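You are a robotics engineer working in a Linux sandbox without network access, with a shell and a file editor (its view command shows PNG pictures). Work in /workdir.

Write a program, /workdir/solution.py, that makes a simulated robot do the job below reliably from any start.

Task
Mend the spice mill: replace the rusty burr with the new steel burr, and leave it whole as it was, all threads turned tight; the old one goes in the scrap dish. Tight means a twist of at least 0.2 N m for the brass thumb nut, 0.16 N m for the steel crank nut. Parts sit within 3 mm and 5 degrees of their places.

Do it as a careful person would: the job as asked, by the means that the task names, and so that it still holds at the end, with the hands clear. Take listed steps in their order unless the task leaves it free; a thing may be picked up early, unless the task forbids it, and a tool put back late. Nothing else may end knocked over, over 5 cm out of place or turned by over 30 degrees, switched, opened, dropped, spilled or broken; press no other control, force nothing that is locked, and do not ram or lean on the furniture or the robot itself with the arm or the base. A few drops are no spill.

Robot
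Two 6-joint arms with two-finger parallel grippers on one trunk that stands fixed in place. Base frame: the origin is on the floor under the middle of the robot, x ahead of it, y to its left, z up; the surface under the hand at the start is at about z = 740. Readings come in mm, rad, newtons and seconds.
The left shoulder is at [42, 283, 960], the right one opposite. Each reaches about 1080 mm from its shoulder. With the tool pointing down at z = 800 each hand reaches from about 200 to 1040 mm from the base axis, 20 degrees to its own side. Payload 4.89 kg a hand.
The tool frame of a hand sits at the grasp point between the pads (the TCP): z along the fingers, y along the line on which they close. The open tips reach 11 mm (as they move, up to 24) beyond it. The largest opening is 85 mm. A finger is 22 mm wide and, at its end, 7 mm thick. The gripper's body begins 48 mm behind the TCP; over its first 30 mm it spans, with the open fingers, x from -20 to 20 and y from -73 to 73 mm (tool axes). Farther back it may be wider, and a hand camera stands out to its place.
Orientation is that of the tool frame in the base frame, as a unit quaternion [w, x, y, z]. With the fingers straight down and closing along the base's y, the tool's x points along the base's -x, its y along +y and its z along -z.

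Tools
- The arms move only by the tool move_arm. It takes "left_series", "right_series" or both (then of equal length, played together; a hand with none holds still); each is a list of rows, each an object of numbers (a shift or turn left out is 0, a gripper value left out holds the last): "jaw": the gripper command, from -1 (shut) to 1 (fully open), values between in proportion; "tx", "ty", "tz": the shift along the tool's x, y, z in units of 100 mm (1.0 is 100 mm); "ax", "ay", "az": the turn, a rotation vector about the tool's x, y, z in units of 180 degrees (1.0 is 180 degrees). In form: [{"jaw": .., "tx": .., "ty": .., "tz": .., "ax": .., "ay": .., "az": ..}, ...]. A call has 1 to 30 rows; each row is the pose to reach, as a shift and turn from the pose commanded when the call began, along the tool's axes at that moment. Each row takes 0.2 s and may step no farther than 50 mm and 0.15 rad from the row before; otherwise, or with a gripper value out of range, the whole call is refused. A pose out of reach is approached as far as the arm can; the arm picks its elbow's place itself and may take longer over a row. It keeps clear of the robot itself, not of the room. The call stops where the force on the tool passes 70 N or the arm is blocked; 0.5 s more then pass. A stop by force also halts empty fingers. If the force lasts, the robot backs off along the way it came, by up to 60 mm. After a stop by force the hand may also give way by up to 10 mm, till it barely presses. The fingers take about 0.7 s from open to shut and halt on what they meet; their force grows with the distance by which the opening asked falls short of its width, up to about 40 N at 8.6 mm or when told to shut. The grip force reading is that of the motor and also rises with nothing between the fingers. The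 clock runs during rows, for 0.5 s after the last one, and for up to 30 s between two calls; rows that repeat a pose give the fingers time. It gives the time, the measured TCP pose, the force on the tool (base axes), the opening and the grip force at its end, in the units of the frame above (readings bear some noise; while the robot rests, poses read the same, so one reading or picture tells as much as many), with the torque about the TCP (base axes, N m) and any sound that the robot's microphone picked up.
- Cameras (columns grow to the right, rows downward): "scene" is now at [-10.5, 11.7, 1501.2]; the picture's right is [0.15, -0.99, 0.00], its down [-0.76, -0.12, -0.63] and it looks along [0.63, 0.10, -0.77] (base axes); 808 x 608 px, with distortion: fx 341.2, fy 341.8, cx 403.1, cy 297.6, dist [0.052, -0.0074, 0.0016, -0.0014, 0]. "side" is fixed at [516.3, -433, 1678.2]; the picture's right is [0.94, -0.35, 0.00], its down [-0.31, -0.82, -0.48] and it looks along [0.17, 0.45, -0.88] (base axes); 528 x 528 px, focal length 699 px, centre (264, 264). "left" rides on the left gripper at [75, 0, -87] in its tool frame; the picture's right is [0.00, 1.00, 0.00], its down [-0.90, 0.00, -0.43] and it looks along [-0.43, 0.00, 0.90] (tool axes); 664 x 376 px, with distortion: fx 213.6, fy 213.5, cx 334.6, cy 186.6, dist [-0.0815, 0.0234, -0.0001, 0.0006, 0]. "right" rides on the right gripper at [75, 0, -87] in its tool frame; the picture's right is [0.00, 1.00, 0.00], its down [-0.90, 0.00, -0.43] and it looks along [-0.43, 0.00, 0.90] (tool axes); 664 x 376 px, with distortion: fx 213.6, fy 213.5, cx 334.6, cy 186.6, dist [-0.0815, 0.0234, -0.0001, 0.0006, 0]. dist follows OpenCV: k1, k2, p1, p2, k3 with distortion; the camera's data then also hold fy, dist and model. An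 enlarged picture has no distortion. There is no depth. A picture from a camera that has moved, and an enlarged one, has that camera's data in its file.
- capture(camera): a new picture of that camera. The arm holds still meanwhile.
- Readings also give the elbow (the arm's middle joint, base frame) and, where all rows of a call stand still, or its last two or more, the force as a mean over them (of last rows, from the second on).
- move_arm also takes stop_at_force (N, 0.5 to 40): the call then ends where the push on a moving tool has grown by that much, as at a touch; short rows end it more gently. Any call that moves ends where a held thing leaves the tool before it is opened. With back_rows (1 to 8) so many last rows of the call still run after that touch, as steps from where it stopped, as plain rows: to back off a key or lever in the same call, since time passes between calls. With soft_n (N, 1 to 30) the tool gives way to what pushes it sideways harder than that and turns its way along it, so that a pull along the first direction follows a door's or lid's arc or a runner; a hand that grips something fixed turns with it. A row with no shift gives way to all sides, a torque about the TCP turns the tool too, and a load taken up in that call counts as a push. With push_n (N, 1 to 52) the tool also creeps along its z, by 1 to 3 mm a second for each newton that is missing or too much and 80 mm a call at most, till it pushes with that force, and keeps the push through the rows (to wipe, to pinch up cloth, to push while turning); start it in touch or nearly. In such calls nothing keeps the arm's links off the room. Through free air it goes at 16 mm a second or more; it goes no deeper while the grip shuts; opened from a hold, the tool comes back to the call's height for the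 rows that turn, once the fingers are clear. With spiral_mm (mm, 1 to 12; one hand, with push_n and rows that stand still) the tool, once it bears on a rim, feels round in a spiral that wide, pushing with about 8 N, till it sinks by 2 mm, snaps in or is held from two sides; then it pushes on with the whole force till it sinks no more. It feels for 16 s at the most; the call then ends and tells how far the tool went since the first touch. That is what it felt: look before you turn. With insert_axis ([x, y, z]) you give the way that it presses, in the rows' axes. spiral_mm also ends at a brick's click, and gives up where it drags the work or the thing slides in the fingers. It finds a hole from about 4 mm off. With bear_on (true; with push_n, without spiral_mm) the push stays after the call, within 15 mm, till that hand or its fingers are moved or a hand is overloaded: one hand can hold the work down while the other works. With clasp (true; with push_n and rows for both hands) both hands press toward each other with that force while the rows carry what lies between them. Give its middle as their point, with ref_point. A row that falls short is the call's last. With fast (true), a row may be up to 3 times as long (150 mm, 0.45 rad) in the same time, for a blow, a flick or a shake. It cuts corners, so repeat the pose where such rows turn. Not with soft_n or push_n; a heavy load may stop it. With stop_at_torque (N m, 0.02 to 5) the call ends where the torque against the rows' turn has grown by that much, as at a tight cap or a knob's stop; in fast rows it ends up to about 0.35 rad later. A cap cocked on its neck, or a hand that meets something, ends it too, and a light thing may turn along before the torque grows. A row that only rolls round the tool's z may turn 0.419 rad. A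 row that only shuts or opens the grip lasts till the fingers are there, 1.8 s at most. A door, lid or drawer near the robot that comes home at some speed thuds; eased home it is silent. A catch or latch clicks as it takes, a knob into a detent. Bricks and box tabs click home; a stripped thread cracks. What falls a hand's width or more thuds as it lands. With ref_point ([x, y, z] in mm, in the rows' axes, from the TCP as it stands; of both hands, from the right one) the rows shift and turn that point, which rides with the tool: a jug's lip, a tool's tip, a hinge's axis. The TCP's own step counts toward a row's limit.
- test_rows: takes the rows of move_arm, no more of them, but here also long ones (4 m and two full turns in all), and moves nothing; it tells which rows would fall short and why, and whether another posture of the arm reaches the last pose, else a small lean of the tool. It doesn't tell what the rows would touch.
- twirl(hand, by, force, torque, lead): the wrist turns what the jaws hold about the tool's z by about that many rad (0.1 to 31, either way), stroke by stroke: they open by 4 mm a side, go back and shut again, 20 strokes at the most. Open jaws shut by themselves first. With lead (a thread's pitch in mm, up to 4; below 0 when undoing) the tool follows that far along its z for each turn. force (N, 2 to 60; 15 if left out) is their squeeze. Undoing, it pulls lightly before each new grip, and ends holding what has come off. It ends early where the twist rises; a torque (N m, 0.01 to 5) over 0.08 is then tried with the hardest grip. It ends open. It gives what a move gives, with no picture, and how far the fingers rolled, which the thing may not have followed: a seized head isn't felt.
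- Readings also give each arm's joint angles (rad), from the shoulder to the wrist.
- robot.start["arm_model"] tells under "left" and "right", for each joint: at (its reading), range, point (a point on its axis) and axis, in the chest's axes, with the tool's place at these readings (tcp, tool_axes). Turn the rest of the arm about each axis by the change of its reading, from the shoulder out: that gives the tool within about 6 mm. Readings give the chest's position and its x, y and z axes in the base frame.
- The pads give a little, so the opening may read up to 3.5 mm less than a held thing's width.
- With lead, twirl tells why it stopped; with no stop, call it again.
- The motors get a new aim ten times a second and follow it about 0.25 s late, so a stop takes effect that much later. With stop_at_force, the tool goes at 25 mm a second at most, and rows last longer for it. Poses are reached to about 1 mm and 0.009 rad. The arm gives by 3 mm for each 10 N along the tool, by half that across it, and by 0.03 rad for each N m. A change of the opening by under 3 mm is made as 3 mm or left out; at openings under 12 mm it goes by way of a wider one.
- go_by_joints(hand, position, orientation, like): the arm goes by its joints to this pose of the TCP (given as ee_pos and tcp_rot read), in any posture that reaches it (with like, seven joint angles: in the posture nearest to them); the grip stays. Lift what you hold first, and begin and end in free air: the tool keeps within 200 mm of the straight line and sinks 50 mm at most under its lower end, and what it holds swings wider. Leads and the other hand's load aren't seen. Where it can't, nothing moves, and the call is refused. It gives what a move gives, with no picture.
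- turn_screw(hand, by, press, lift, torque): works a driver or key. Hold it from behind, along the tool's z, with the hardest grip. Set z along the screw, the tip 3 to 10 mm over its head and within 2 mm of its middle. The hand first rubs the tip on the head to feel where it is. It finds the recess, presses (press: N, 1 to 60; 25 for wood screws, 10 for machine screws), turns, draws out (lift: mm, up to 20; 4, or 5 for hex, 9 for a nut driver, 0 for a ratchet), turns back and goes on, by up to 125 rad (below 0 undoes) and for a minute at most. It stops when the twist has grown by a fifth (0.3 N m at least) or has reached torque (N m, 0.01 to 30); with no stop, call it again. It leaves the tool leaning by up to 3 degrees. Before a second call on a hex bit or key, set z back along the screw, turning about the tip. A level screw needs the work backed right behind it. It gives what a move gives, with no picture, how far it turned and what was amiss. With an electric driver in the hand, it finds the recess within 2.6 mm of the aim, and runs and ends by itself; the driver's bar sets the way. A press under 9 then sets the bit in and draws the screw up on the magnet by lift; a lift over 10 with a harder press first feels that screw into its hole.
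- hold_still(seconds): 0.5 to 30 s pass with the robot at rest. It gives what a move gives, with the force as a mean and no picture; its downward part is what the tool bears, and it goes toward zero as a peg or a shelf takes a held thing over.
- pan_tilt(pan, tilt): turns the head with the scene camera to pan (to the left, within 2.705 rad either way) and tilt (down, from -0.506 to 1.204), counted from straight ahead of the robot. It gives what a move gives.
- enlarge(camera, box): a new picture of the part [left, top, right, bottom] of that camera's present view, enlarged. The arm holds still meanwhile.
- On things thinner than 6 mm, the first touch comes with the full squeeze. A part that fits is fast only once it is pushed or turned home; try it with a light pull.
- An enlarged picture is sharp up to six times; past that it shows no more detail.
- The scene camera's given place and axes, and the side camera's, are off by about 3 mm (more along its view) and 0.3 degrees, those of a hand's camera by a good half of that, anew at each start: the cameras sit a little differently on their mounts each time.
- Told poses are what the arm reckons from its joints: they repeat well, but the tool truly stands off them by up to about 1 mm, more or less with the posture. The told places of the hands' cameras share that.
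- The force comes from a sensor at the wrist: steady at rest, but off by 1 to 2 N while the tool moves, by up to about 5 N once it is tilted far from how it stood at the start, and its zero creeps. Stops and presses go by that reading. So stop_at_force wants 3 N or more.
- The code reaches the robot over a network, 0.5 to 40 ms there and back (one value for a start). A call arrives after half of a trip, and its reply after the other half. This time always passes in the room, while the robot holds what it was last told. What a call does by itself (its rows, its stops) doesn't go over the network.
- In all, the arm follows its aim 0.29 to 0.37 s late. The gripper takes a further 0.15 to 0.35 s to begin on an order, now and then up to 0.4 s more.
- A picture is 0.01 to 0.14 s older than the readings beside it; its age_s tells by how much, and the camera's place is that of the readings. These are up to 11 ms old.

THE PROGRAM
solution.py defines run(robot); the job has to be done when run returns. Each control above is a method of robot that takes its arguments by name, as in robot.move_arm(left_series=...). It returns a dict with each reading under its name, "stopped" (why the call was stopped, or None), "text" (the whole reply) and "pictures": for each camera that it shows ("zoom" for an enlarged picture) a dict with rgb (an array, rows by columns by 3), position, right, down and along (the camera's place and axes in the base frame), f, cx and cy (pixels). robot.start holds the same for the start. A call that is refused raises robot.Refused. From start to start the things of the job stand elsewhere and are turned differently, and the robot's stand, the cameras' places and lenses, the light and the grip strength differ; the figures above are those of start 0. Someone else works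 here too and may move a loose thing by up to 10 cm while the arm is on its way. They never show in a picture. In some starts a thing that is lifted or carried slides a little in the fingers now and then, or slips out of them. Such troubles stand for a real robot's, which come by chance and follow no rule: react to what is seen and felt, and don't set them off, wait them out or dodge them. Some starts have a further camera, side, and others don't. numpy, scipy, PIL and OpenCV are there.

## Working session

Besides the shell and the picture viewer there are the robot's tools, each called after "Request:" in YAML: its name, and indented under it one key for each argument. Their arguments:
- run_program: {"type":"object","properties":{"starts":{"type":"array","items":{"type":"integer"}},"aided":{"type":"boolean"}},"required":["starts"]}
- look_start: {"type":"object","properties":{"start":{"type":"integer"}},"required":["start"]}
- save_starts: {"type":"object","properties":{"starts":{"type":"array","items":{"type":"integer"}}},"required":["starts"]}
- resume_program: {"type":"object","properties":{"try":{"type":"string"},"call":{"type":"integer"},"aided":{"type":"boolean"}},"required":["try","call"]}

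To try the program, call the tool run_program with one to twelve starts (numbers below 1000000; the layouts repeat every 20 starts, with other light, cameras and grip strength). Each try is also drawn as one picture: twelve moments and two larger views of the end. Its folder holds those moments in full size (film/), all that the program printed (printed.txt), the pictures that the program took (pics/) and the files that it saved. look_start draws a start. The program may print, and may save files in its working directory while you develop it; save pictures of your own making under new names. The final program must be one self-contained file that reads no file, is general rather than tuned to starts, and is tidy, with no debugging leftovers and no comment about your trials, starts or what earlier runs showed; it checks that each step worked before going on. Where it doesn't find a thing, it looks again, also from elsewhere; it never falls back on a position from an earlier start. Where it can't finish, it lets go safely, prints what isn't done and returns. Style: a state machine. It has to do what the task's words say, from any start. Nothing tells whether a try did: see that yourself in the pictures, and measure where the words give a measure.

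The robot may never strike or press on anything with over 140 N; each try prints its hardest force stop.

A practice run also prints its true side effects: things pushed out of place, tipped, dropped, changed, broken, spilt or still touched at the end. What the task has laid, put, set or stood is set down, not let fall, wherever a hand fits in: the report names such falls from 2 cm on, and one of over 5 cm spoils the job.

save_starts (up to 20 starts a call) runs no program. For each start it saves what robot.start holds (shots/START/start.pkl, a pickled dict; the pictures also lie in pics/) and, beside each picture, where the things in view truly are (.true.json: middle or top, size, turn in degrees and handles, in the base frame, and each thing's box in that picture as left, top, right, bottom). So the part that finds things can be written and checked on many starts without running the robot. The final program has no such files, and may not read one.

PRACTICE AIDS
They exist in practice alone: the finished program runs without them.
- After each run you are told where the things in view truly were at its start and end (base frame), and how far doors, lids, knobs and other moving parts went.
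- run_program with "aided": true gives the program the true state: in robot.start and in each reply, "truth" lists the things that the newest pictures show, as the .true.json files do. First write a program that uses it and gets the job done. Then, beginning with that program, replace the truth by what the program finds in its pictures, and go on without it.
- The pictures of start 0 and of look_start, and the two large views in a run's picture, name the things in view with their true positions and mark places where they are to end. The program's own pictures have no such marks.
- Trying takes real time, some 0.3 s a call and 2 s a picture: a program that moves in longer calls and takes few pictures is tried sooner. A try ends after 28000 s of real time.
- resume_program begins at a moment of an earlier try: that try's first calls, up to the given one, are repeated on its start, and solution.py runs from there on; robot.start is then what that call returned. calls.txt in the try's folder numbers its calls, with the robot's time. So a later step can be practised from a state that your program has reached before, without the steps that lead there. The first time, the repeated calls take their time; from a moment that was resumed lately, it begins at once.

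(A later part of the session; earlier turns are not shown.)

```bash
cd /workdir; python3 - <<'E'
import pickle,json,glob
for s in range(20):
    d=pickle.load(open(f'shots/{s}/start.pkl','rb'))
    T={}
    for f in sorted(glob.glob(f'shots/{s}/pics/*.true.json')):
        for t in json.load(open(f))['things']:
            key=(t['name'],tuple(t.get('centre',t.get('top'))))
            T[key]=t
    print('==',s,list(d['pictures']),d['left_ee_pos'],d['right_ee_pos'],d['chest position'],d['head pan, tilt'], [ (c,p['rgb'].shape[:2],p['f']) for c,p in d['pictures'].items()])
    for k,t in sorted(T.items()):
        print('   ',k[0],k[1],t.get('size'),t.get('yaw'),t.get('foot_top_z'),t.get('axis',''))
E
```

```text
== 0 ['scene', 'right', 'left', 'side'] [513.6, 224.9, 1107.7] [457.8, -123.6, 1197.2] [0.1, -0.1, 960.0] [0.154, 0.883] [('scene', (608, 808), 341.2), ('right', (376, 664), 213.6), ('left', (376, 664), 213.6), ('side', (528, 528), 698.8)]
    brass thumb nut (491.0, 151.0, 853.0) [26.0, 26.0, 16.0] -109.0 [845.0, 861.0] 
    brass thumb nut (562.0, 3.0, 853.0) [26.0, 26.0, 16.0] -109.0 [845.0, 861.0] 
    copper hopper (527.0, 77.0, 873.0) [186.0, 87.0, 63.0] -64.0 [842.0, 905.0] 
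    mill crank (492.0, 61.0, 925.0) [108.0, 31.0, 36.0] -154.0 [905.0, 945.0] 
    rusty burr (527.0, 77.0, 880.0) [39.0, 39.0, 77.0] -154.0 [842.0, 919.0] 
    spare part board (684.0, 320.0, 750.0) [110.0, 100.0, 20.0] -94.0 [740.0, 760.0] 
    spice mill drawer (504.0, 85.0, 774.0) None None None [-0.94, 0.33, 0.0]
    spice scrap (657.0, -152.0, 744.0) [134.0, 94.0] -90.0 None 
    steel burr (571.0, 326.0, 778.0) [39.0, 39.0, 77.0] -26.0 [740.0, 817.0] 
    steel crank nut (527.0, 77.0, 927.0) [28.0, 28.0, 14.0] -109.0 [920.0, 934.0] 
    wooden spice mill (527.0, 77.0, 836.0) [150.0, 150.0, 193.0] -109.0 [740.0, 933.0] 
== 1 ['scene', 'right', 'left', 'side'] [609.6, 172.6, 1112.9] [521.7, -205.1, 1188.0] [0.1, -0.1, 960.2] [0.0, 0.876] [('scene', (608, 808), 387.6), ('right', (376, 664), 213.6), ('left', (376, 664), 213.6), ('side', (528, 528), 725.3)]
    brass thumb nut (536.0, -74.0, 853.0) [26.0, 26.0, 16.0] -146.0 [845.0, 861.0] 
    brass thumb nut (566.0, 87.0, 853.0) [26.0, 26.0, 16.0] -146.0 [845.0, 861.0] 
    copper hopper (551.0, 7.0, 873.0) [186.0, 87.0, 63.0] -101.0 [842.0, 905.0] 
    mill crank (512.0, 14.0, 925.0) [108.0, 31.0, 36.0] 169.0 [905.0, 945.0] 
    rusty burr (551.0, 7.0, 880.0) [39.0, 39.0, 77.0] 169.0 [842.0, 919.0] 
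    spare part board (677.0, 257.0, 750.0) [110.0, 100.0, 20.0] -91.0 [740.0, 760.0] 
    spice mill drawer (537.0, 27.0, 774.0) None None None [-0.56, 0.83, 0.0]
    spice mill leaflet (927.0, 38.0, 873.0) [420.0, 193.0, 265.0] -100.0 [740.0, 1005.0] 
    spice scrap (715.0, -249.0, 744.0) [134.0, 94.0] -78.0 None 
    steel burr (755.0, 264.0, 778.0) [39.0, 39.0, 77.0] 161.0 [740.0, 817.0] 
    steel crank nut (551.0, 7.0, 927.0) [28.0, 28.0, 14.0] -146.0 [920.0, 934.0] 
    wooden spice mill (551.0, 7.0, 836.0) [150.0, 150.0, 193.0] -146.0 [740.0, 933.0] 
== 2 ['scene', 'right', 'left', 'side'] [552.2, 279.9, 1127.9] [523.8, -199.7, 1189.3] [0.2, 0.0, 960.0] [-0.01, 1.155] [('scene', (608, 808), 297.7), ('right', (376, 664), 213.6), ('left', (376, 664), 213.6), ('side', (528, 528), 594.2)]
    brass thumb nut (339.0, 76.0, 853.0) [26.0, 26.0, 16.0] -103.0 [845.0, 861.0] 
    brass thumb nut (426.0, -63.0, 853.0) [26.0, 26.0, 16.0] -103.0 [845.0, 861.0] 
    copper hopper (382.0, 7.0, 873.0) [186.0, 87.0, 63.0] -58.0 [842.0, 905.0] 
    mill crank (349.0, -14.0, 925.0) [108.0, 31.0, 36.0] -148.0 [905.0, 945.0] 
    rusty burr (382.0, 7.0, 880.0) [39.0, 39.0, 77.0] -148.0 [842.0, 919.0] 
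    scrap dish (574.0, -188.0, 752.0) [140.0, 100.0, 25.0] -90.0 [740.0, 765.0] 
    spare part board (534.0, 289.0, 750.0) [110.0, 100.0, 20.0] -101.0 [740.0, 760.0] 
    spice mill leaflet (772.0, 54.0, 873.0) [420.0, 193.0, 265.0] -91.0 [740.0, 1005.0] 
    spice scrap (574.0, -188.0, 744.0) [134.0, 94.0] -90.0 None 
    steel burr (548.0, 340.0, 786.0) [39.0, 39.0, 77.0] -117.0 [748.0, 825.0] 
    steel crank nut (382.0, 7.0, 927.0) [28.0, 28.0, 14.0] -103.0 [920.0, 934.0] 
    wooden spice mill (382.0, 7.0, 836.0) [150.0, 150.0, 193.0] -103.0 [740.0, 933.0] 
== 3 ['scene', 'right', 'left', 'side'] [499.5, 429.3, 1102.3] [472.0, -50.7, 1179.4] [-0.0, -0.1, 960.1] [0.253, 0.796] [('scene', (608, 808), 366.8), ('right', (376, 664), 213.6), ('left', (376, 664), 213.6), ('side', (528, 528), 615.9)]
    brass thumb nut (544.0, 272.0, 853.0) [26.0, 26.0, 16.0] -67.0 [845.0, 861.0] 
    brass thumb nut (696.0, 211.0, 853.0) [26.0, 26.0, 16.0] -67.0 [845.0, 861.0] 
    copper hopper (620.0, 241.0, 873.0) [186.0, 87.0, 63.0] -22.0 [842.0, 905.0] 
    mill crank (606.0, 205.0, 925.0) [108.0, 31.0, 36.0] -112.0 [905.0, 945.0] 
    rusty burr (620.0, 241.0, 880.0) [39.0, 39.0, 77.0] -112.0 [842.0, 919.0] 
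    spare part board (668.0, 466.0, 750.0) [110.0, 100.0, 20.0] -81.0 [740.0, 760.0] 
    spice mill drawer (598.0, 232.0, 774.0) None None None [-0.92, -0.39, 0.0]
    spice scrap (641.0, 27.0, 744.0) [134.0, 94.0] -116.0 None 
    steel burr (668.0, 515.0, 786.0) [39.0, 39.0, 77.0] 79.0 [748.0, 825.0] 
    steel crank nut (620.0, 241.0, 927.0) [28.0, 28.0, 14.0] -67.0 [920.0, 934.0] 
    wooden spice mill (620.0, 241.0, 836.0) [150.0, 150.0, 193.0] -67.0 [740.0, 933.0] 
== 4 ['scene', 'right', 'left', 'side'] [483.5, 284.1, 1162.1] [548.5, -114.8, 1146.9] [-0.2, -0.2, 959.9] [0.124, 0.902] [('scene', (608, 808), 314.7), ('right', (376, 664), 213.6), ('left', (376, 664), 213.6), ('side', (528, 528), 544.0)]
    brass thumb nut (467.0, 168.0, 853.0) [26.0, 26.0, 16.0] -102.0 [845.0, 861.0] 
    brass thumb nut (557.0, 31.0, 853.0) [26.0, 26.0, 16.0] -102.0 [845.0, 861.0] 
    copper hopper (512.0, 100.0, 873.0) [186.0, 87.0, 63.0] -57.0 [842.0, 905.0] 
    mill crank (479.0, 78.0, 925.0) [108.0, 31.0, 36.0] -147.0 [905.0, 945.0] 
    rusty burr (512.0, 100.0, 880.0) [39.0, 39.0, 77.0] -147.0 [842.0, 919.0] 
    scrap dish (722.0, -65.0, 752.0) [140.0, 100.0, 25.0] -61.0 [740.0, 765.0] 
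    spice mill drawer (488.0, 105.0, 774.0) None None None [-0.98, 0.21, 0.0]
    spice scrap (722.0, -65.0, 744.0) [134.0, 94.0] -61.0 None 
    steel burr (679.0, 407.0, 786.0) [39.0, 39.0, 77.0] 111.0 [748.0, 825.0] 
    steel crank nut (512.0, 100.0, 927.0) [28.0, 28.0, 14.0] -102.0 [920.0, 934.0] 
    wooden spice mill (512.0, 100.0, 836.0) [150.0, 150.0, 193.0] -102.0 [740.0, 933.0] 
== 5 ['scene', 'right', 'left', 'side'] [620.2, 342.9, 1092.3] [533.6, -171.8, 1173.0] [0.0, -0.0, 960.0] [0.031, 0.885] [('scene', (608, 808), 392.7), ('right', (376, 664), 213.6), ('left', (376, 664), 213.6), ('side', (528, 528), 624.6)]
    brass thumb nut (454.0, 79.0, 853.0) [26.0, 26.0, 16.0] -66.0 [845.0, 861.0] 
    brass thumb nut (607.0, 20.0, 853.0) [26.0, 26.0, 16.0] -66.0 [845.0, 861.0] 
    copper hopper (531.0, 49.0, 873.0) [186.0, 87.0, 63.0] -21.0 [842.0, 905.0] 
    mill crank (517.0, 13.0, 925.0) [108.0, 31.0, 36.0] -111.0 [905.0, 945.0] 
    rusty burr (531.0, 49.0, 880.0) [39.0, 39.0, 77.0] -111.0 [842.0, 919.0] 
    scrap dish (649.0, -164.0, 752.0) [140.0, 100.0, 25.0] -125.0 [740.0, 765.0] 
    spare part board (687.0, 358.0, 750.0) [110.0, 100.0, 20.0] -103.0 [740.0, 760.0] 
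    spice scrap (649.0, -164.0, 744.0) [134.0, 94.0] -125.0 None 
    steel burr (686.0, 282.0, 782.0) [39.0, 39.0, 77.0] -130.0 [738.0, 826.0] 
    steel crank nut (531.0, 49.0, 927.0) [28.0, 28.0, 14.0] -66.0 [920.0, 934.0] 
    striped t-shirt (724.0, 626.0, 771.0) None None None 
    wooden spice mill (531.0, 49.0, 836.0) [150.0, 150.0, 193.0] -66.0 [740.0, 933.0] 
== 6 ['scene', 'right', 'left', 'side'] [588.6, 368.2, 1096.2] [540.5, -147.5, 1170.4] [-0.1, -0.0, 959.8] [0.037, 0.949] [('scene', (608, 808), 364.3), ('right', (376, 664), 213.6), ('left', (376, 664), 213.6), ('side', (528, 528), 725.3)]
    brass thumb nut (418.0, 135.0, 853.0) [26.0, 26.0, 16.0] -124.0 [845.0, 861.0] 
    brass thumb nut (450.0, -26.0, 853.0) [26.0, 26.0, 16.0] -124.0 [845.0, 861.0] 
    copper hopper (434.0, 55.0, 873.0) [186.0, 87.0, 63.0] -79.0 [842.0, 905.0] 
    mill crank (396.0, 47.0, 925.0) [108.0, 31.0, 36.0] -169.0 [905.0, 945.0] 
    rusty burr (434.0, 55.0, 880.0) [39.0, 39.0, 77.0] -169.0 [842.0, 919.0] 
    scrap dish (600.0, -157.0, 752.0) [140.0, 100.0, 25.0] -68.0 [740.0, 765.0] 
    spare part board (599.0, 405.0, 750.0) [110.0, 100.0, 20.0] -94.0 [740.0, 760.0] 
    spice mill leaflet (843.0, 150.0, 873.0) [420.0, 193.0, 265.0] -95.0 [740.0, 1005.0] 
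    spice scrap (600.0, -157.0, 744.0) [134.0, 94.0] -68.0 None 
    steel burr (707.0, 353.0, 753.0) [39.0, 39.0, 77.0] -100.0 [723.0, 784.0] 
    steel crank nut (434.0, 55.0, 927.0) [28.0, 28.0, 14.0] -124.0 [920.0, 934.0] 
    wooden spice mill (434.0, 55.0, 836.0) [150.0, 150.0, 193.0] -124.0 [740.0, 933.0] 
== 7 ['scene', 'right', 'left', 'side'] [609.2, 454.1, 1110.9] [535.0, -169.3, 1181.9] [0.2, 0.2, 960.2] [0.021, 1.073] [('scene', (608, 808), 397.2), ('right', (376, 664), 213.6), ('left', (376, 664), 213.6), ('side', (528, 528), 623.7)]
    brass thumb nut (454.0, 37.0, 853.0) [26.0, 26.0, 16.0] -151.0 [845.0, 861.0] 
    brass thumb nut (500.0, 195.0, 853.0) [26.0, 26.0, 16.0] -151.0 [845.0, 861.0] 
    copper hopper (477.0, 116.0, 873.0) [186.0, 87.0, 63.0] -106.0 [842.0, 905.0] 
    mill crank (440.0, 127.0, 925.0) [108.0, 31.0, 36.0] 164.0 [905.0, 945.0] 
    rusty burr (477.0, 116.0, 880.0) [39.0, 39.0, 77.0] 164.0 [842.0, 919.0] 
    spare part board (640.0, 427.0, 750.0) [110.0, 100.0, 20.0] -102.0 [740.0, 760.0] 
    spice scrap (683.0, -100.0, 744.0) [134.0, 94.0] -86.0 None 
    steel burr (681.0, 408.0, 786.0) [39.0, 39.0, 77.0] -46.0 [748.0, 825.0] 
    steel crank nut (477.0, 116.0, 927.0) [28.0, 28.0, 14.0] -151.0 [920.0, 934.0] 
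    striped t-shirt (724.0, 726.0, 771.0) None None None 
    wooden spice mill (477.0, 116.0, 836.0) [150.0, 150.0, 193.0] -151.0 [740.0, 933.0] 
== 8 ['scene', 'right', 'left', 'side'] [542.9, 453.7, 1098.4] [474.2, 11.9, 1166.6] [-0.0, 0.0, 960.1] [0.347, 0.829] [('scene', (608, 808), 373.7), ('right', (376, 664), 213.6), ('left', (376, 664), 213.6), ('side', (528, 528), 721.3)]
    brass thumb nut (551.0, 297.0, 853.0) [26.0, 26.0, 16.0] -98.0 [845.0, 861.0] 
    brass thumb nut (651.0, 166.0, 853.0) [26.0, 26.0, 16.0] -98.0 [845.0, 861.0] 
    copper hopper (601.0, 231.0, 873.0) [186.0, 87.0, 63.0] -53.0 [842.0, 905.0] 
    mill crank (570.0, 208.0, 925.0) [108.0, 31.0, 36.0] -143.0 [905.0, 945.0] 
    rusty burr (601.0, 231.0, 880.0) [39.0, 39.0, 77.0] -143.0 [842.0, 919.0] 
    spare part board (602.0, 409.0, 750.0) [110.0, 100.0, 20.0] -74.0 [740.0, 760.0] 
    spice mill drawer (577.0, 235.0, 774.0) None None None [-0.99, 0.13, 0.0]
    spice scrap (638.0, -32.0, 744.0) [134.0, 94.0] -99.0 None 
    steel burr (544.0, 519.0, 778.0) [39.0, 39.0, 77.0] -140.0 [740.0, 817.0] 
    steel crank nut (601.0, 231.0, 927.0) [28.0, 28.0, 14.0] -98.0 [920.0, 934.0] 
    wooden spice mill (601.0, 231.0, 836.0) [150.0, 150.0, 193.0] -98.0 [740.0, 933.0] 
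== 9 ['scene', 'right', 'left', 'side'] [510.1, 232.5, 1167.6] [552.4, -293.9, 1099.3] [0.1, 0.0, 960.1] [0.113, 1.119] [('scene', (608, 808), 322.0), ('right', (376, 664), 213.6), ('left', (376, 664), 213.6), ('side', (528, 528), 577.5)]
    brass thumb nut (406.0, 83.0, 853.0) [26.0, 26.0, 16.0] -116.0 [845.0, 861.0] 
    brass thumb nut (459.0, -72.0, 853.0) [26.0, 26.0, 16.0] -116.0 [845.0, 861.0] 
    copper hopper (432.0, 5.0, 873.0) [186.0, 87.0, 63.0] -71.0 [842.0, 905.0] 
    mill crank (396.0, -8.0, 925.0) [108.0, 31.0, 36.0] -161.0 [905.0, 945.0] 
    rusty burr (432.0, 5.0, 880.0) [39.0, 39.0, 77.0] -161.0 [842.0, 919.0] 
    scrap dish (558.0, -203.0, 752.0) [140.0, 100.0, 25.0] -93.0 [740.0, 765.0] 
    spare part board (574.0, 233.0, 750.0) [110.0, 100.0, 20.0] -55.0 [740.0, 760.0] 
    spice scrap (558.0, -203.0, 744.0) [134.0, 94.0] -93.0 None 
    steel burr (608.0, 369.0, 778.0) [39.0, 39.0, 77.0] -11.0 [740.0, 817.0] 
    steel crank nut (432.0, 5.0, 927.0) [28.0, 28.0, 14.0] -116.0 [920.0, 934.0] 
    wooden spice mill (432.0, 5.0, 836.0) [150.0, 150.0, 193.0] -116.0 [740.0, 933.0] 
== 10 ['scene', 'right', 'left', 'side'] [595.4, 296.2, 1160.9] [550.1, -109.0, 1117.1] [0.1, 0.2, 959.9] [0.176, 0.813] [('scene', (608, 808), 347.7), ('right', (376, 664), 213.6), ('left', (376, 664), 213.6), ('side', (528, 528), 725.3)]
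    brass thumb nut (623.0, 33.0, 853.0) [26.0, 26.0, 16.0] -137.0 [845.0, 861.0] 
    brass thumb nut (629.0, 197.0, 853.0) [26.0, 26.0, 16.0] -137.0 [845.0, 861.0] 
    copper hopper (626.0, 115.0, 873.0) [186.0, 87.0, 63.0] -92.0 [842.0, 905.0] 
    mill crank (587.0, 117.0, 925.0) [108.0, 31.0, 36.0] 178.0 [905.0, 945.0] 
    rusty burr (626.0, 115.0, 880.0) [39.0, 39.0, 77.0] 178.0 [842.0, 919.0] 
    scrap dish (673.0, -90.0, 752.0) [140.0, 100.0, 25.0] -99.0 [740.0, 765.0] 
    spare part board (618.0, 442.0, 750.0) [110.0, 100.0, 20.0] -68.0 [740.0, 760.0] 
    spice mill drawer (610.0, 133.0, 774.0) None None None [-0.68, 0.73, 0.0]
    spice scrap (673.0, -90.0, 744.0) [134.0, 94.0] -99.0 None 
    steel burr (649.0, 474.0, 786.0) [39.0, 39.0, 77.0] 121.0 [748.0, 825.0] 
    steel crank nut (626.0, 115.0, 927.0) [28.0, 28.0, 14.0] -137.0 [920.0, 934.0] 
    wooden spice mill (626.0, 115.0, 836.0) [150.0, 150.0, 193.0] -137.0 [740.0, 933.0] 
== 11 ['scene', 'right', 'left', 'side'] [513.9, 223.8, 1195.4] [575.3, -320.3, 1160.2] [-0.1, 0.1, 960.0] [-0.023, 1.014] [('scene', (608, 808), 357.4), ('right', (376, 664), 213.6), ('left', (376, 664), 213.6), ('side', (528, 528), 518.4)]
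    brass thumb nut (454.0, 76.0, 853.0) [26.0, 26.0, 16.0] -116.0 [845.0, 861.0] 
    brass thumb nut (507.0, -79.0, 853.0) [26.0, 26.0, 16.0] -116.0 [845.0, 861.0] 
    copper hopper (480.0, -1.0, 873.0) [186.0, 87.0, 63.0] -71.0 [842.0, 905.0] 
    mill crank (444.0, -14.0, 925.0) [108.0, 31.0, 36.0] -161.0 [905.0, 945.0] 
    rusty burr (480.0, -1.0, 880.0) [39.0, 39.0, 77.0] -161.0 [842.0, 919.0] 
    spice scrap (648.0, -153.0, 744.0) [134.0, 94.0] -90.0 None 
    steel burr (624.0, 373.0, 786.0) [39.0, 39.0, 77.0] 69.0 [748.0, 825.0] 
    steel crank nut (480.0, -1.0, 927.0) [28.0, 28.0, 14.0] -116.0 [920.0, 934.0] 
    wooden spice mill (480.0, -1.0, 836.0) [150.0, 150.0, 193.0] -116.0 [740.0, 933.0] 
== 12 ['scene', 'right', 'left', 'side'] [481.7, 352.4, 1169.3] [468.4, -75.1, 1130.4] [-0.1, -0.1, 960.2] [0.22, 0.958] [('scene', (608, 808), 342.7), ('right', (376, 664), 213.6), ('left', (376, 664), 213.6), ('side', (528, 528), 725.3)]
    brass thumb nut (376.0, 183.0, 853.0) [26.0, 26.0, 16.0] -97.0 [845.0, 861.0] 
    brass thumb nut (478.0, 54.0, 853.0) [26.0, 26.0, 16.0] -97.0 [845.0, 861.0] 
    copper hopper (427.0, 118.0, 873.0) [186.0, 87.0, 63.0] -52.0 [842.0, 905.0] 
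    mill crank (397.0, 94.0, 925.0) [108.0, 31.0, 36.0] -142.0 [905.0, 945.0] 
    rusty burr (427.0, 118.0, 880.0) [39.0, 39.0, 77.0] -142.0 [842.0, 919.0] 
    scrap dish (554.0, -60.0, 752.0) [140.0, 100.0, 25.0] -94.0 [740.0, 765.0] 
    spare part board (563.0, 366.0, 750.0) [110.0, 100.0, 20.0] -105.0 [740.0, 760.0] 
    spice mill drawer (403.0, 121.0, 774.0) None None None [-0.99, 0.12, 0.0]
    spice scrap (554.0, -60.0, 744.0) [134.0, 94.0] -94.0 None 
    steel burr (523.0, 328.0, 786.0) [39.0, 39.0, 77.0] 159.0 [748.0, 825.0] 
    steel crank nut (427.0, 118.0, 927.0) [28.0, 28.0, 14.0] -97.0 [920.0, 934.0] 
    wooden spice mill (427.0, 118.0, 836.0) [150.0, 150.0, 193.0] -97.0 [740.0, 933.0] 
== 13 ['scene', 'right', 'left', 'side'] [447.6, 337.9, 1177.1] [468.2, -75.6, 1133.0] [0.0, -0.1, 960.0] [0.0, 1.005] [('scene', (608, 808), 364.4), ('right', (376, 664), 213.6), ('left', (376, 664), 213.6), ('side', (528, 528), 725.3)]
    brass thumb nut (355.0, 158.0, 853.0) [26.0, 26.0, 16.0] -126.0 [845.0, 861.0] 
    brass thumb nut (380.0, -4.0, 853.0) [26.0, 26.0, 16.0] -126.0 [845.0, 861.0] 
    copper hopper (368.0, 77.0, 873.0) [186.0, 87.0, 63.0] -81.0 [842.0, 905.0] 
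    mill crank (329.0, 71.0, 925.0) [108.0, 31.0, 36.0] -171.0 [905.0, 945.0] 
    rusty burr (368.0, 77.0, 880.0) [39.0, 39.0, 77.0] -171.0 [842.0, 919.0] 
    scrap dish (479.0, -132.0, 752.0) [140.0, 100.0, 25.0] -63.0 [740.0, 765.0] 
    spare part board (492.0, 338.0, 750.0) [110.0, 100.0, 20.0] -100.0 [740.0, 760.0] 
    spice mill drawer (348.0, 91.0, 774.0) None None None [-0.81, 0.59, 0.0]
    spice mill leaflet (725.0, 112.0, 873.0) [420.0, 193.0, 265.0] -74.0 [740.0, 1005.0] 
    spice scrap (479.0, -132.0, 744.0) [134.0, 94.0] -63.0 None 
    steel burr (491.0, 376.0, 786.0) [39.0, 39.0, 77.0] -145.0 [748.0, 825.0] 
    steel crank nut (368.0, 77.0, 927.0) [28.0, 28.0, 14.0] -126.0 [920.0, 934.0] 
    wooden spice mill (368.0, 77.0, 836.0) [150.0, 150.0, 193.0] -126.0 [740.0, 933.0] 
== 14 ['scene', 'right', 'left', 'side'] [501.2, 549.6, 1124.5] [473.3, -31.0, 1130.2] [-0.1, -0.1, 960.1] [0.12, 1.005] [('scene', (608, 808), 373.8), ('right', (376, 664), 213.6), ('left', (376, 664), 213.6), ('side', (528, 528), 571.2)]
    brass thumb nut (298.0, 269.0, 853.0) [26.0, 26.0, 16.0] -83.0 [845.0, 861.0] 
    brass thumb nut (427.0, 169.0, 853.0) [26.0, 26.0, 16.0] -83.0 [845.0, 861.0] 
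    copper hopper (362.0, 219.0, 873.0) [186.0, 87.0, 63.0] -38.0 [842.0, 905.0] 
    mill crank (339.0, 188.0, 925.0) [108.0, 31.0, 36.0] -128.0 [905.0, 945.0] 
    rusty burr (362.0, 219.0, 880.0) [39.0, 39.0, 77.0] -128.0 [842.0, 919.0] 
    scrap dish (550.0, -209.0, 752.0) [140.0, 100.0, 25.0] -64.0 [740.0, 765.0] 
    spice mill leaflet (793.0, -41.0, 873.0) [420.0, 193.0, 265.0] -91.0 [740.0, 1005.0] 
    spice scrap (550.0, -209.0, 744.0) [134.0, 94.0] -64.0 None 
    steel burr (558.0, 327.0, 786.0) [39.0, 39.0, 77.0] -30.0 [748.0, 825.0] 
    steel crank nut (362.0, 219.0, 927.0) [28.0, 28.0, 14.0] -83.0 [920.0, 934.0] 
    striped t-shirt (624.0, 626.0, 771.0) None None None 
    wooden spice mill (362.0, 219.0, 836.0) [150.0, 150.0, 193.0] -83.0 [740.0, 933.0] 
== 15 ['scene', 'right', 'left', 'side'] [621.0, 280.4, 1104.2] [515.0, -221.8, 1178.3] [0.1, -0.1, 959.9] [0.145, 0.895] [('scene', (608, 808), 327.4), ('right', (376, 664), 213.6), ('left', (376, 664), 213.6), ('side', (528, 528), 674.1)]
    brass thumb nut (462.0, 73.0, 853.0) [26.0, 26.0, 16.0] -103.0 [845.0, 861.0] 
    brass thumb nut (550.0, -65.0, 853.0) [26.0, 26.0, 16.0] -103.0 [845.0, 861.0] 
    copper hopper (506.0, 4.0, 873.0) [186.0, 87.0, 63.0] -58.0 [842.0, 905.0] 
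    mill crank (473.0, -17.0, 925.0) [108.0, 31.0, 36.0] -148.0 [905.0, 945.0] 
    rusty burr (506.0, 4.0, 880.0) [39.0, 39.0, 77.0] -148.0 [842.0, 919.0] 
    spare part board (649.0, 295.0, 750.0) [110.0, 100.0, 20.0] -85.0 [740.0, 760.0] 
    spice mill drawer (483.0, 10.0, 774.0) None None None [-0.98, 0.22, 0.0]
    spice scrap (672.0, -141.0, 744.0) [134.0, 94.0] -85.0 None 
    steel burr (758.0, 301.0, 753.0) [39.0, 39.0, 77.0] -78.0 [723.0, 784.0] 
    steel crank nut (506.0, 4.0, 927.0) [28.0, 28.0, 14.0] -103.0 [920.0, 934.0] 
    wooden spice mill (506.0, 4.0, 836.0) [150.0, 150.0, 193.0] -103.0 [740.0, 933.0] 
== 16 ['scene', 'right', 'left', 'side'] [551.6, 98.5, 1094.9] [472.3, -301.3, 1146.7] [0.1, 0.0, 960.0] [0.01, 0.899] [('scene', (608, 808), 329.3), ('right', (376, 664), 213.6), ('left', (376, 664), 213.6), ('side', (528, 528), 690.1)]
    brass thumb nut (440.0, -13.0, 853.0) [26.0, 26.0, 16.0] -71.0 [845.0, 861.0] 
    brass thumb nut (588.0, -84.0, 853.0) [26.0, 26.0, 16.0] -71.0 [845.0, 861.0] 
    copper hopper (514.0, -48.0, 873.0) [186.0, 87.0, 63.0] -26.0 [842.0, 905.0] 
    mill crank (497.0, -83.0, 925.0) [108.0, 31.0, 36.0] -116.0 [905.0, 945.0] 
    rusty burr (514.0, -48.0, 880.0) [39.0, 39.0, 77.0] -116.0 [842.0, 919.0] 
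    scrap dish (648.0, -257.0, 752.0) [140.0, 100.0, 25.0] -86.0 [740.0, 765.0] 
    spare part board (667.0, 308.0, 750.0) [110.0, 100.0, 20.0] -118.0 [740.0, 760.0] 
    spice mill drawer (491.0, -56.0, 774.0) None None None [-0.94, -0.33, 0.0]
    spice mill leaflet (874.0, 1.0, 873.0) [420.0, 193.0, 265.0] -96.0 [740.0, 1005.0] 
    spice scrap (648.0, -257.0, 744.0) [134.0, 94.0] -86.0 None 
    steel burr (614.0, 252.0, 782.0) [39.0, 39.0, 77.0] -55.0 [738.0, 827.0] 
    steel crank nut (514.0, -48.0, 927.0) [28.0, 28.0, 14.0] -71.0 [920.0, 934.0] 
    wooden spice mill (514.0, -48.0, 836.0) [150.0, 150.0, 193.0] -71.0 [740.0, 933.0] 
== 17 ['scene', 'right', 'left', 'side'] [495.4, 263.1, 1156.0] [463.0, -106.2, 1178.3] [-0.1, 0.0, 960.0] [0.182, 0.955] [('scene', (608, 808), 383.9), ('right', (376, 664), 213.6), ('left', (376, 664), 213.6), ('side', (528, 528), 498.5)]
    brass thumb nut (361.0, 138.0, 853.0) [26.0, 26.0, 16.0] -84.0 [845.0, 861.0] 
    brass thumb nut (489.0, 35.0, 853.0) [26.0, 26.0, 16.0] -84.0 [845.0, 861.0] 
    copper hopper (425.0, 87.0, 873.0) [186.0, 87.0, 63.0] -39.0 [842.0, 905.0] 
    mill crank (401.0, 56.0, 925.0) [108.0, 31.0, 36.0] -129.0 [905.0, 945.0] 
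    rusty burr (425.0, 87.0, 880.0) [39.0, 39.0, 77.0] -129.0 [842.0, 919.0] 
    scrap dish (584.0, -130.0, 752.0) [140.0, 100.0, 25.0] -121.0 [740.0, 765.0] 
    spare part board (572.0, 343.0, 750.0) [110.0, 100.0, 20.0] -124.0 [740.0, 760.0] 
    spice mill drawer (401.0, 84.0, 774.0) None None None [-0.99, -0.11, 0.0]
    spice scrap (584.0, -130.0, 744.0) [134.0, 94.0] -121.0 None 
    steel burr (610.0, 375.0, 786.0) [39.0, 39.0, 77.0] -76.0 [748.0, 825.0] 
    steel crank nut (425.0, 87.0, 927.0) [28.0, 28.0, 14.0] -84.0 [920.0, 934.0] 
    wooden spice mill (425.0, 87.0, 836.0) [150.0, 150.0, 193.0] -84.0 [740.0, 933.0] 
== 18 ['scene', 'right', 'left', 'side'] [524.0, 292.1, 1118.7] [534.6, -168.9, 1185.3] [-0.2, -0.0, 960.1] [-0.051, 0.939] [('scene', (608, 808), 334.7), ('right', (376, 664), 213.6), ('left', (376, 664), 213.6), ('side', (528, 528), 649.5)]
    brass thumb nut (413.0, 130.0, 853.0) [26.0, 26.0, 16.0] -76.0 [845.0, 861.0] 
    brass thumb nut (555.0, 46.0, 853.0) [26.0, 26.0, 16.0] -76.0 [845.0, 861.0] 
    copper hopper (484.0, 88.0, 873.0) [186.0, 87.0, 63.0] -31.0 [842.0, 905.0] 
    mill crank (464.0, 54.0, 925.0) [108.0, 31.0, 36.0] -121.0 [905.0, 945.0] 
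    rusty burr (484.0, 88.0, 880.0) [39.0, 39.0, 77.0] -121.0 [842.0, 919.0] 
    scrap dish (533.0, -148.0, 752.0) [140.0, 100.0, 25.0] -102.0 [740.0, 765.0] 
    spare part board (554.0, 302.0, 750.0) [110.0, 100.0, 20.0] -99.0 [740.0, 760.0] 
    spice mill drawer (461.0, 82.0, 774.0) None None None [-0.97, -0.25, 0.0]
    spice scrap (533.0, -148.0, 744.0) [134.0, 94.0] -102.0 None 
    steel burr (553.0, 266.0, 786.0) [39.0, 39.0, 77.0] -178.0 [748.0, 825.0] 
    steel crank nut (484.0, 88.0, 927.0) [28.0, 28.0, 14.0] -76.0 [920.0, 934.0] 
    wooden spice mill (484.0, 88.0, 836.0) [150.0, 150.0, 193.0] -76.0 [740.0, 933.0] 
== 19 ['scene', 'right', 'left', 'side'] [495.7, 397.4, 1178.7] [552.6, -93.8, 1121.4] [0.1, 0.2, 959.8] [0.169, 0.958] [('scene', (608, 808), 329.9), ('right', (376, 664), 213.6), ('left', (376, 664), 213.6), ('side', (528, 528), 575.5)]
    brass thumb nut (370.0, 182.0, 853.0) [26.0, 26.0, 16.0] -84.0 [845.0, 861.0] 
    brass thumb nut (497.0, 78.0, 853.0) [26.0, 26.0, 16.0] -84.0 [845.0, 861.0] 
    copper hopper (433.0, 130.0, 873.0) [186.0, 87.0, 63.0] -39.0 [842.0, 905.0] 
    mill crank (408.0, 99.0, 925.0) [108.0, 31.0, 36.0] -129.0 [905.0, 945.0] 
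    rusty burr (433.0, 130.0, 880.0) [39.0, 39.0, 77.0] -129.0 [842.0, 919.0] 
    scrap dish (546.0, -43.0, 752.0) [140.0, 100.0, 25.0] -96.0 [740.0, 765.0] 
    spare part board (533.0, 440.0, 750.0) [110.0, 100.0, 20.0] -67.0 [740.0, 760.0] 
    spice mill drawer (409.0, 127.0, 774.0) None None None [-1.0, -0.1, 0.0]
    spice mill leaflet (800.0, 105.0, 873.0) [420.0, 193.0, 265.0] -95.0 [740.0, 1005.0] 
    spice scrap (546.0, -43.0, 744.0) [134.0, 94.0] -96.0 None 
    steel burr (563.0, 321.0, 778.0) [39.0, 39.0, 77.0] -13.0 [740.0, 817.0] 
    steel crank nut (433.0, 130.0, 927.0) [28.0, 28.0, 14.0] -84.0 [920.0, 934.0] 
    wooden spice mill (433.0, 130.0, 836.0) [150.0, 150.0, 193.0] -84.0 [740.0, 933.0] 
```

```bash
cd /workdir; mkdir -p view; python3 - <<'E'
import pickle,json,glob,numpy as np
from PIL import Image, ImageDraw
for cam,name,cols in (('scene','scene',3),('side','side',4),('left','left',3)):
  for part in range(2):
    ims=[]
    for s in range(part*10,part*10+10):
        d=pickle.load(open(f'shots/{s}/start.pkl','rb'))
        im=Image.fromarray(d['pictures'][cam]['rgb'])
        if cam=='scene': im=im.crop((100,100,700,480))
        ImageDraw.Draw(im).text((5,5),str(s),fill=(255,255,0))
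        ims.append(im)
    w,h=ims[0].size
    rows=(len(ims)+cols-1)//cols
    M=Image.new('RGB',(w*cols,h*rows))
    for i,im in enumerate(ims): M.paste(im,((i%cols)*w,(i//cols)*h))
    M.save(f'view/{name}{part}.png')
E
cat shots/6/pics/000_left.true.json | python3 -m json.tool | grep -A22 "steel burr" | tr -d ' \n'; echo;cat shots/5/pics/000_left.true.json | python3 -m json.tool | grep -A22 "steel burr" | tr -d ' \n'
```

```text
"name":"steelburr","centre":[707.0,353.0,753.0],"size":[39.0,39.0,77.0],"yaw":-100.0,"tilt":97,"foot_top_z":[723.0,784.0],"box":[322,163,342,198]
"name":"steelburr","centre":[686.0,282.0,782.0],"size":[39.0,39.0,77.0],"yaw":-130.0,"tilt":17,"foot_top_z":[738.0,826.0],"box":[289,151,319,174]
```

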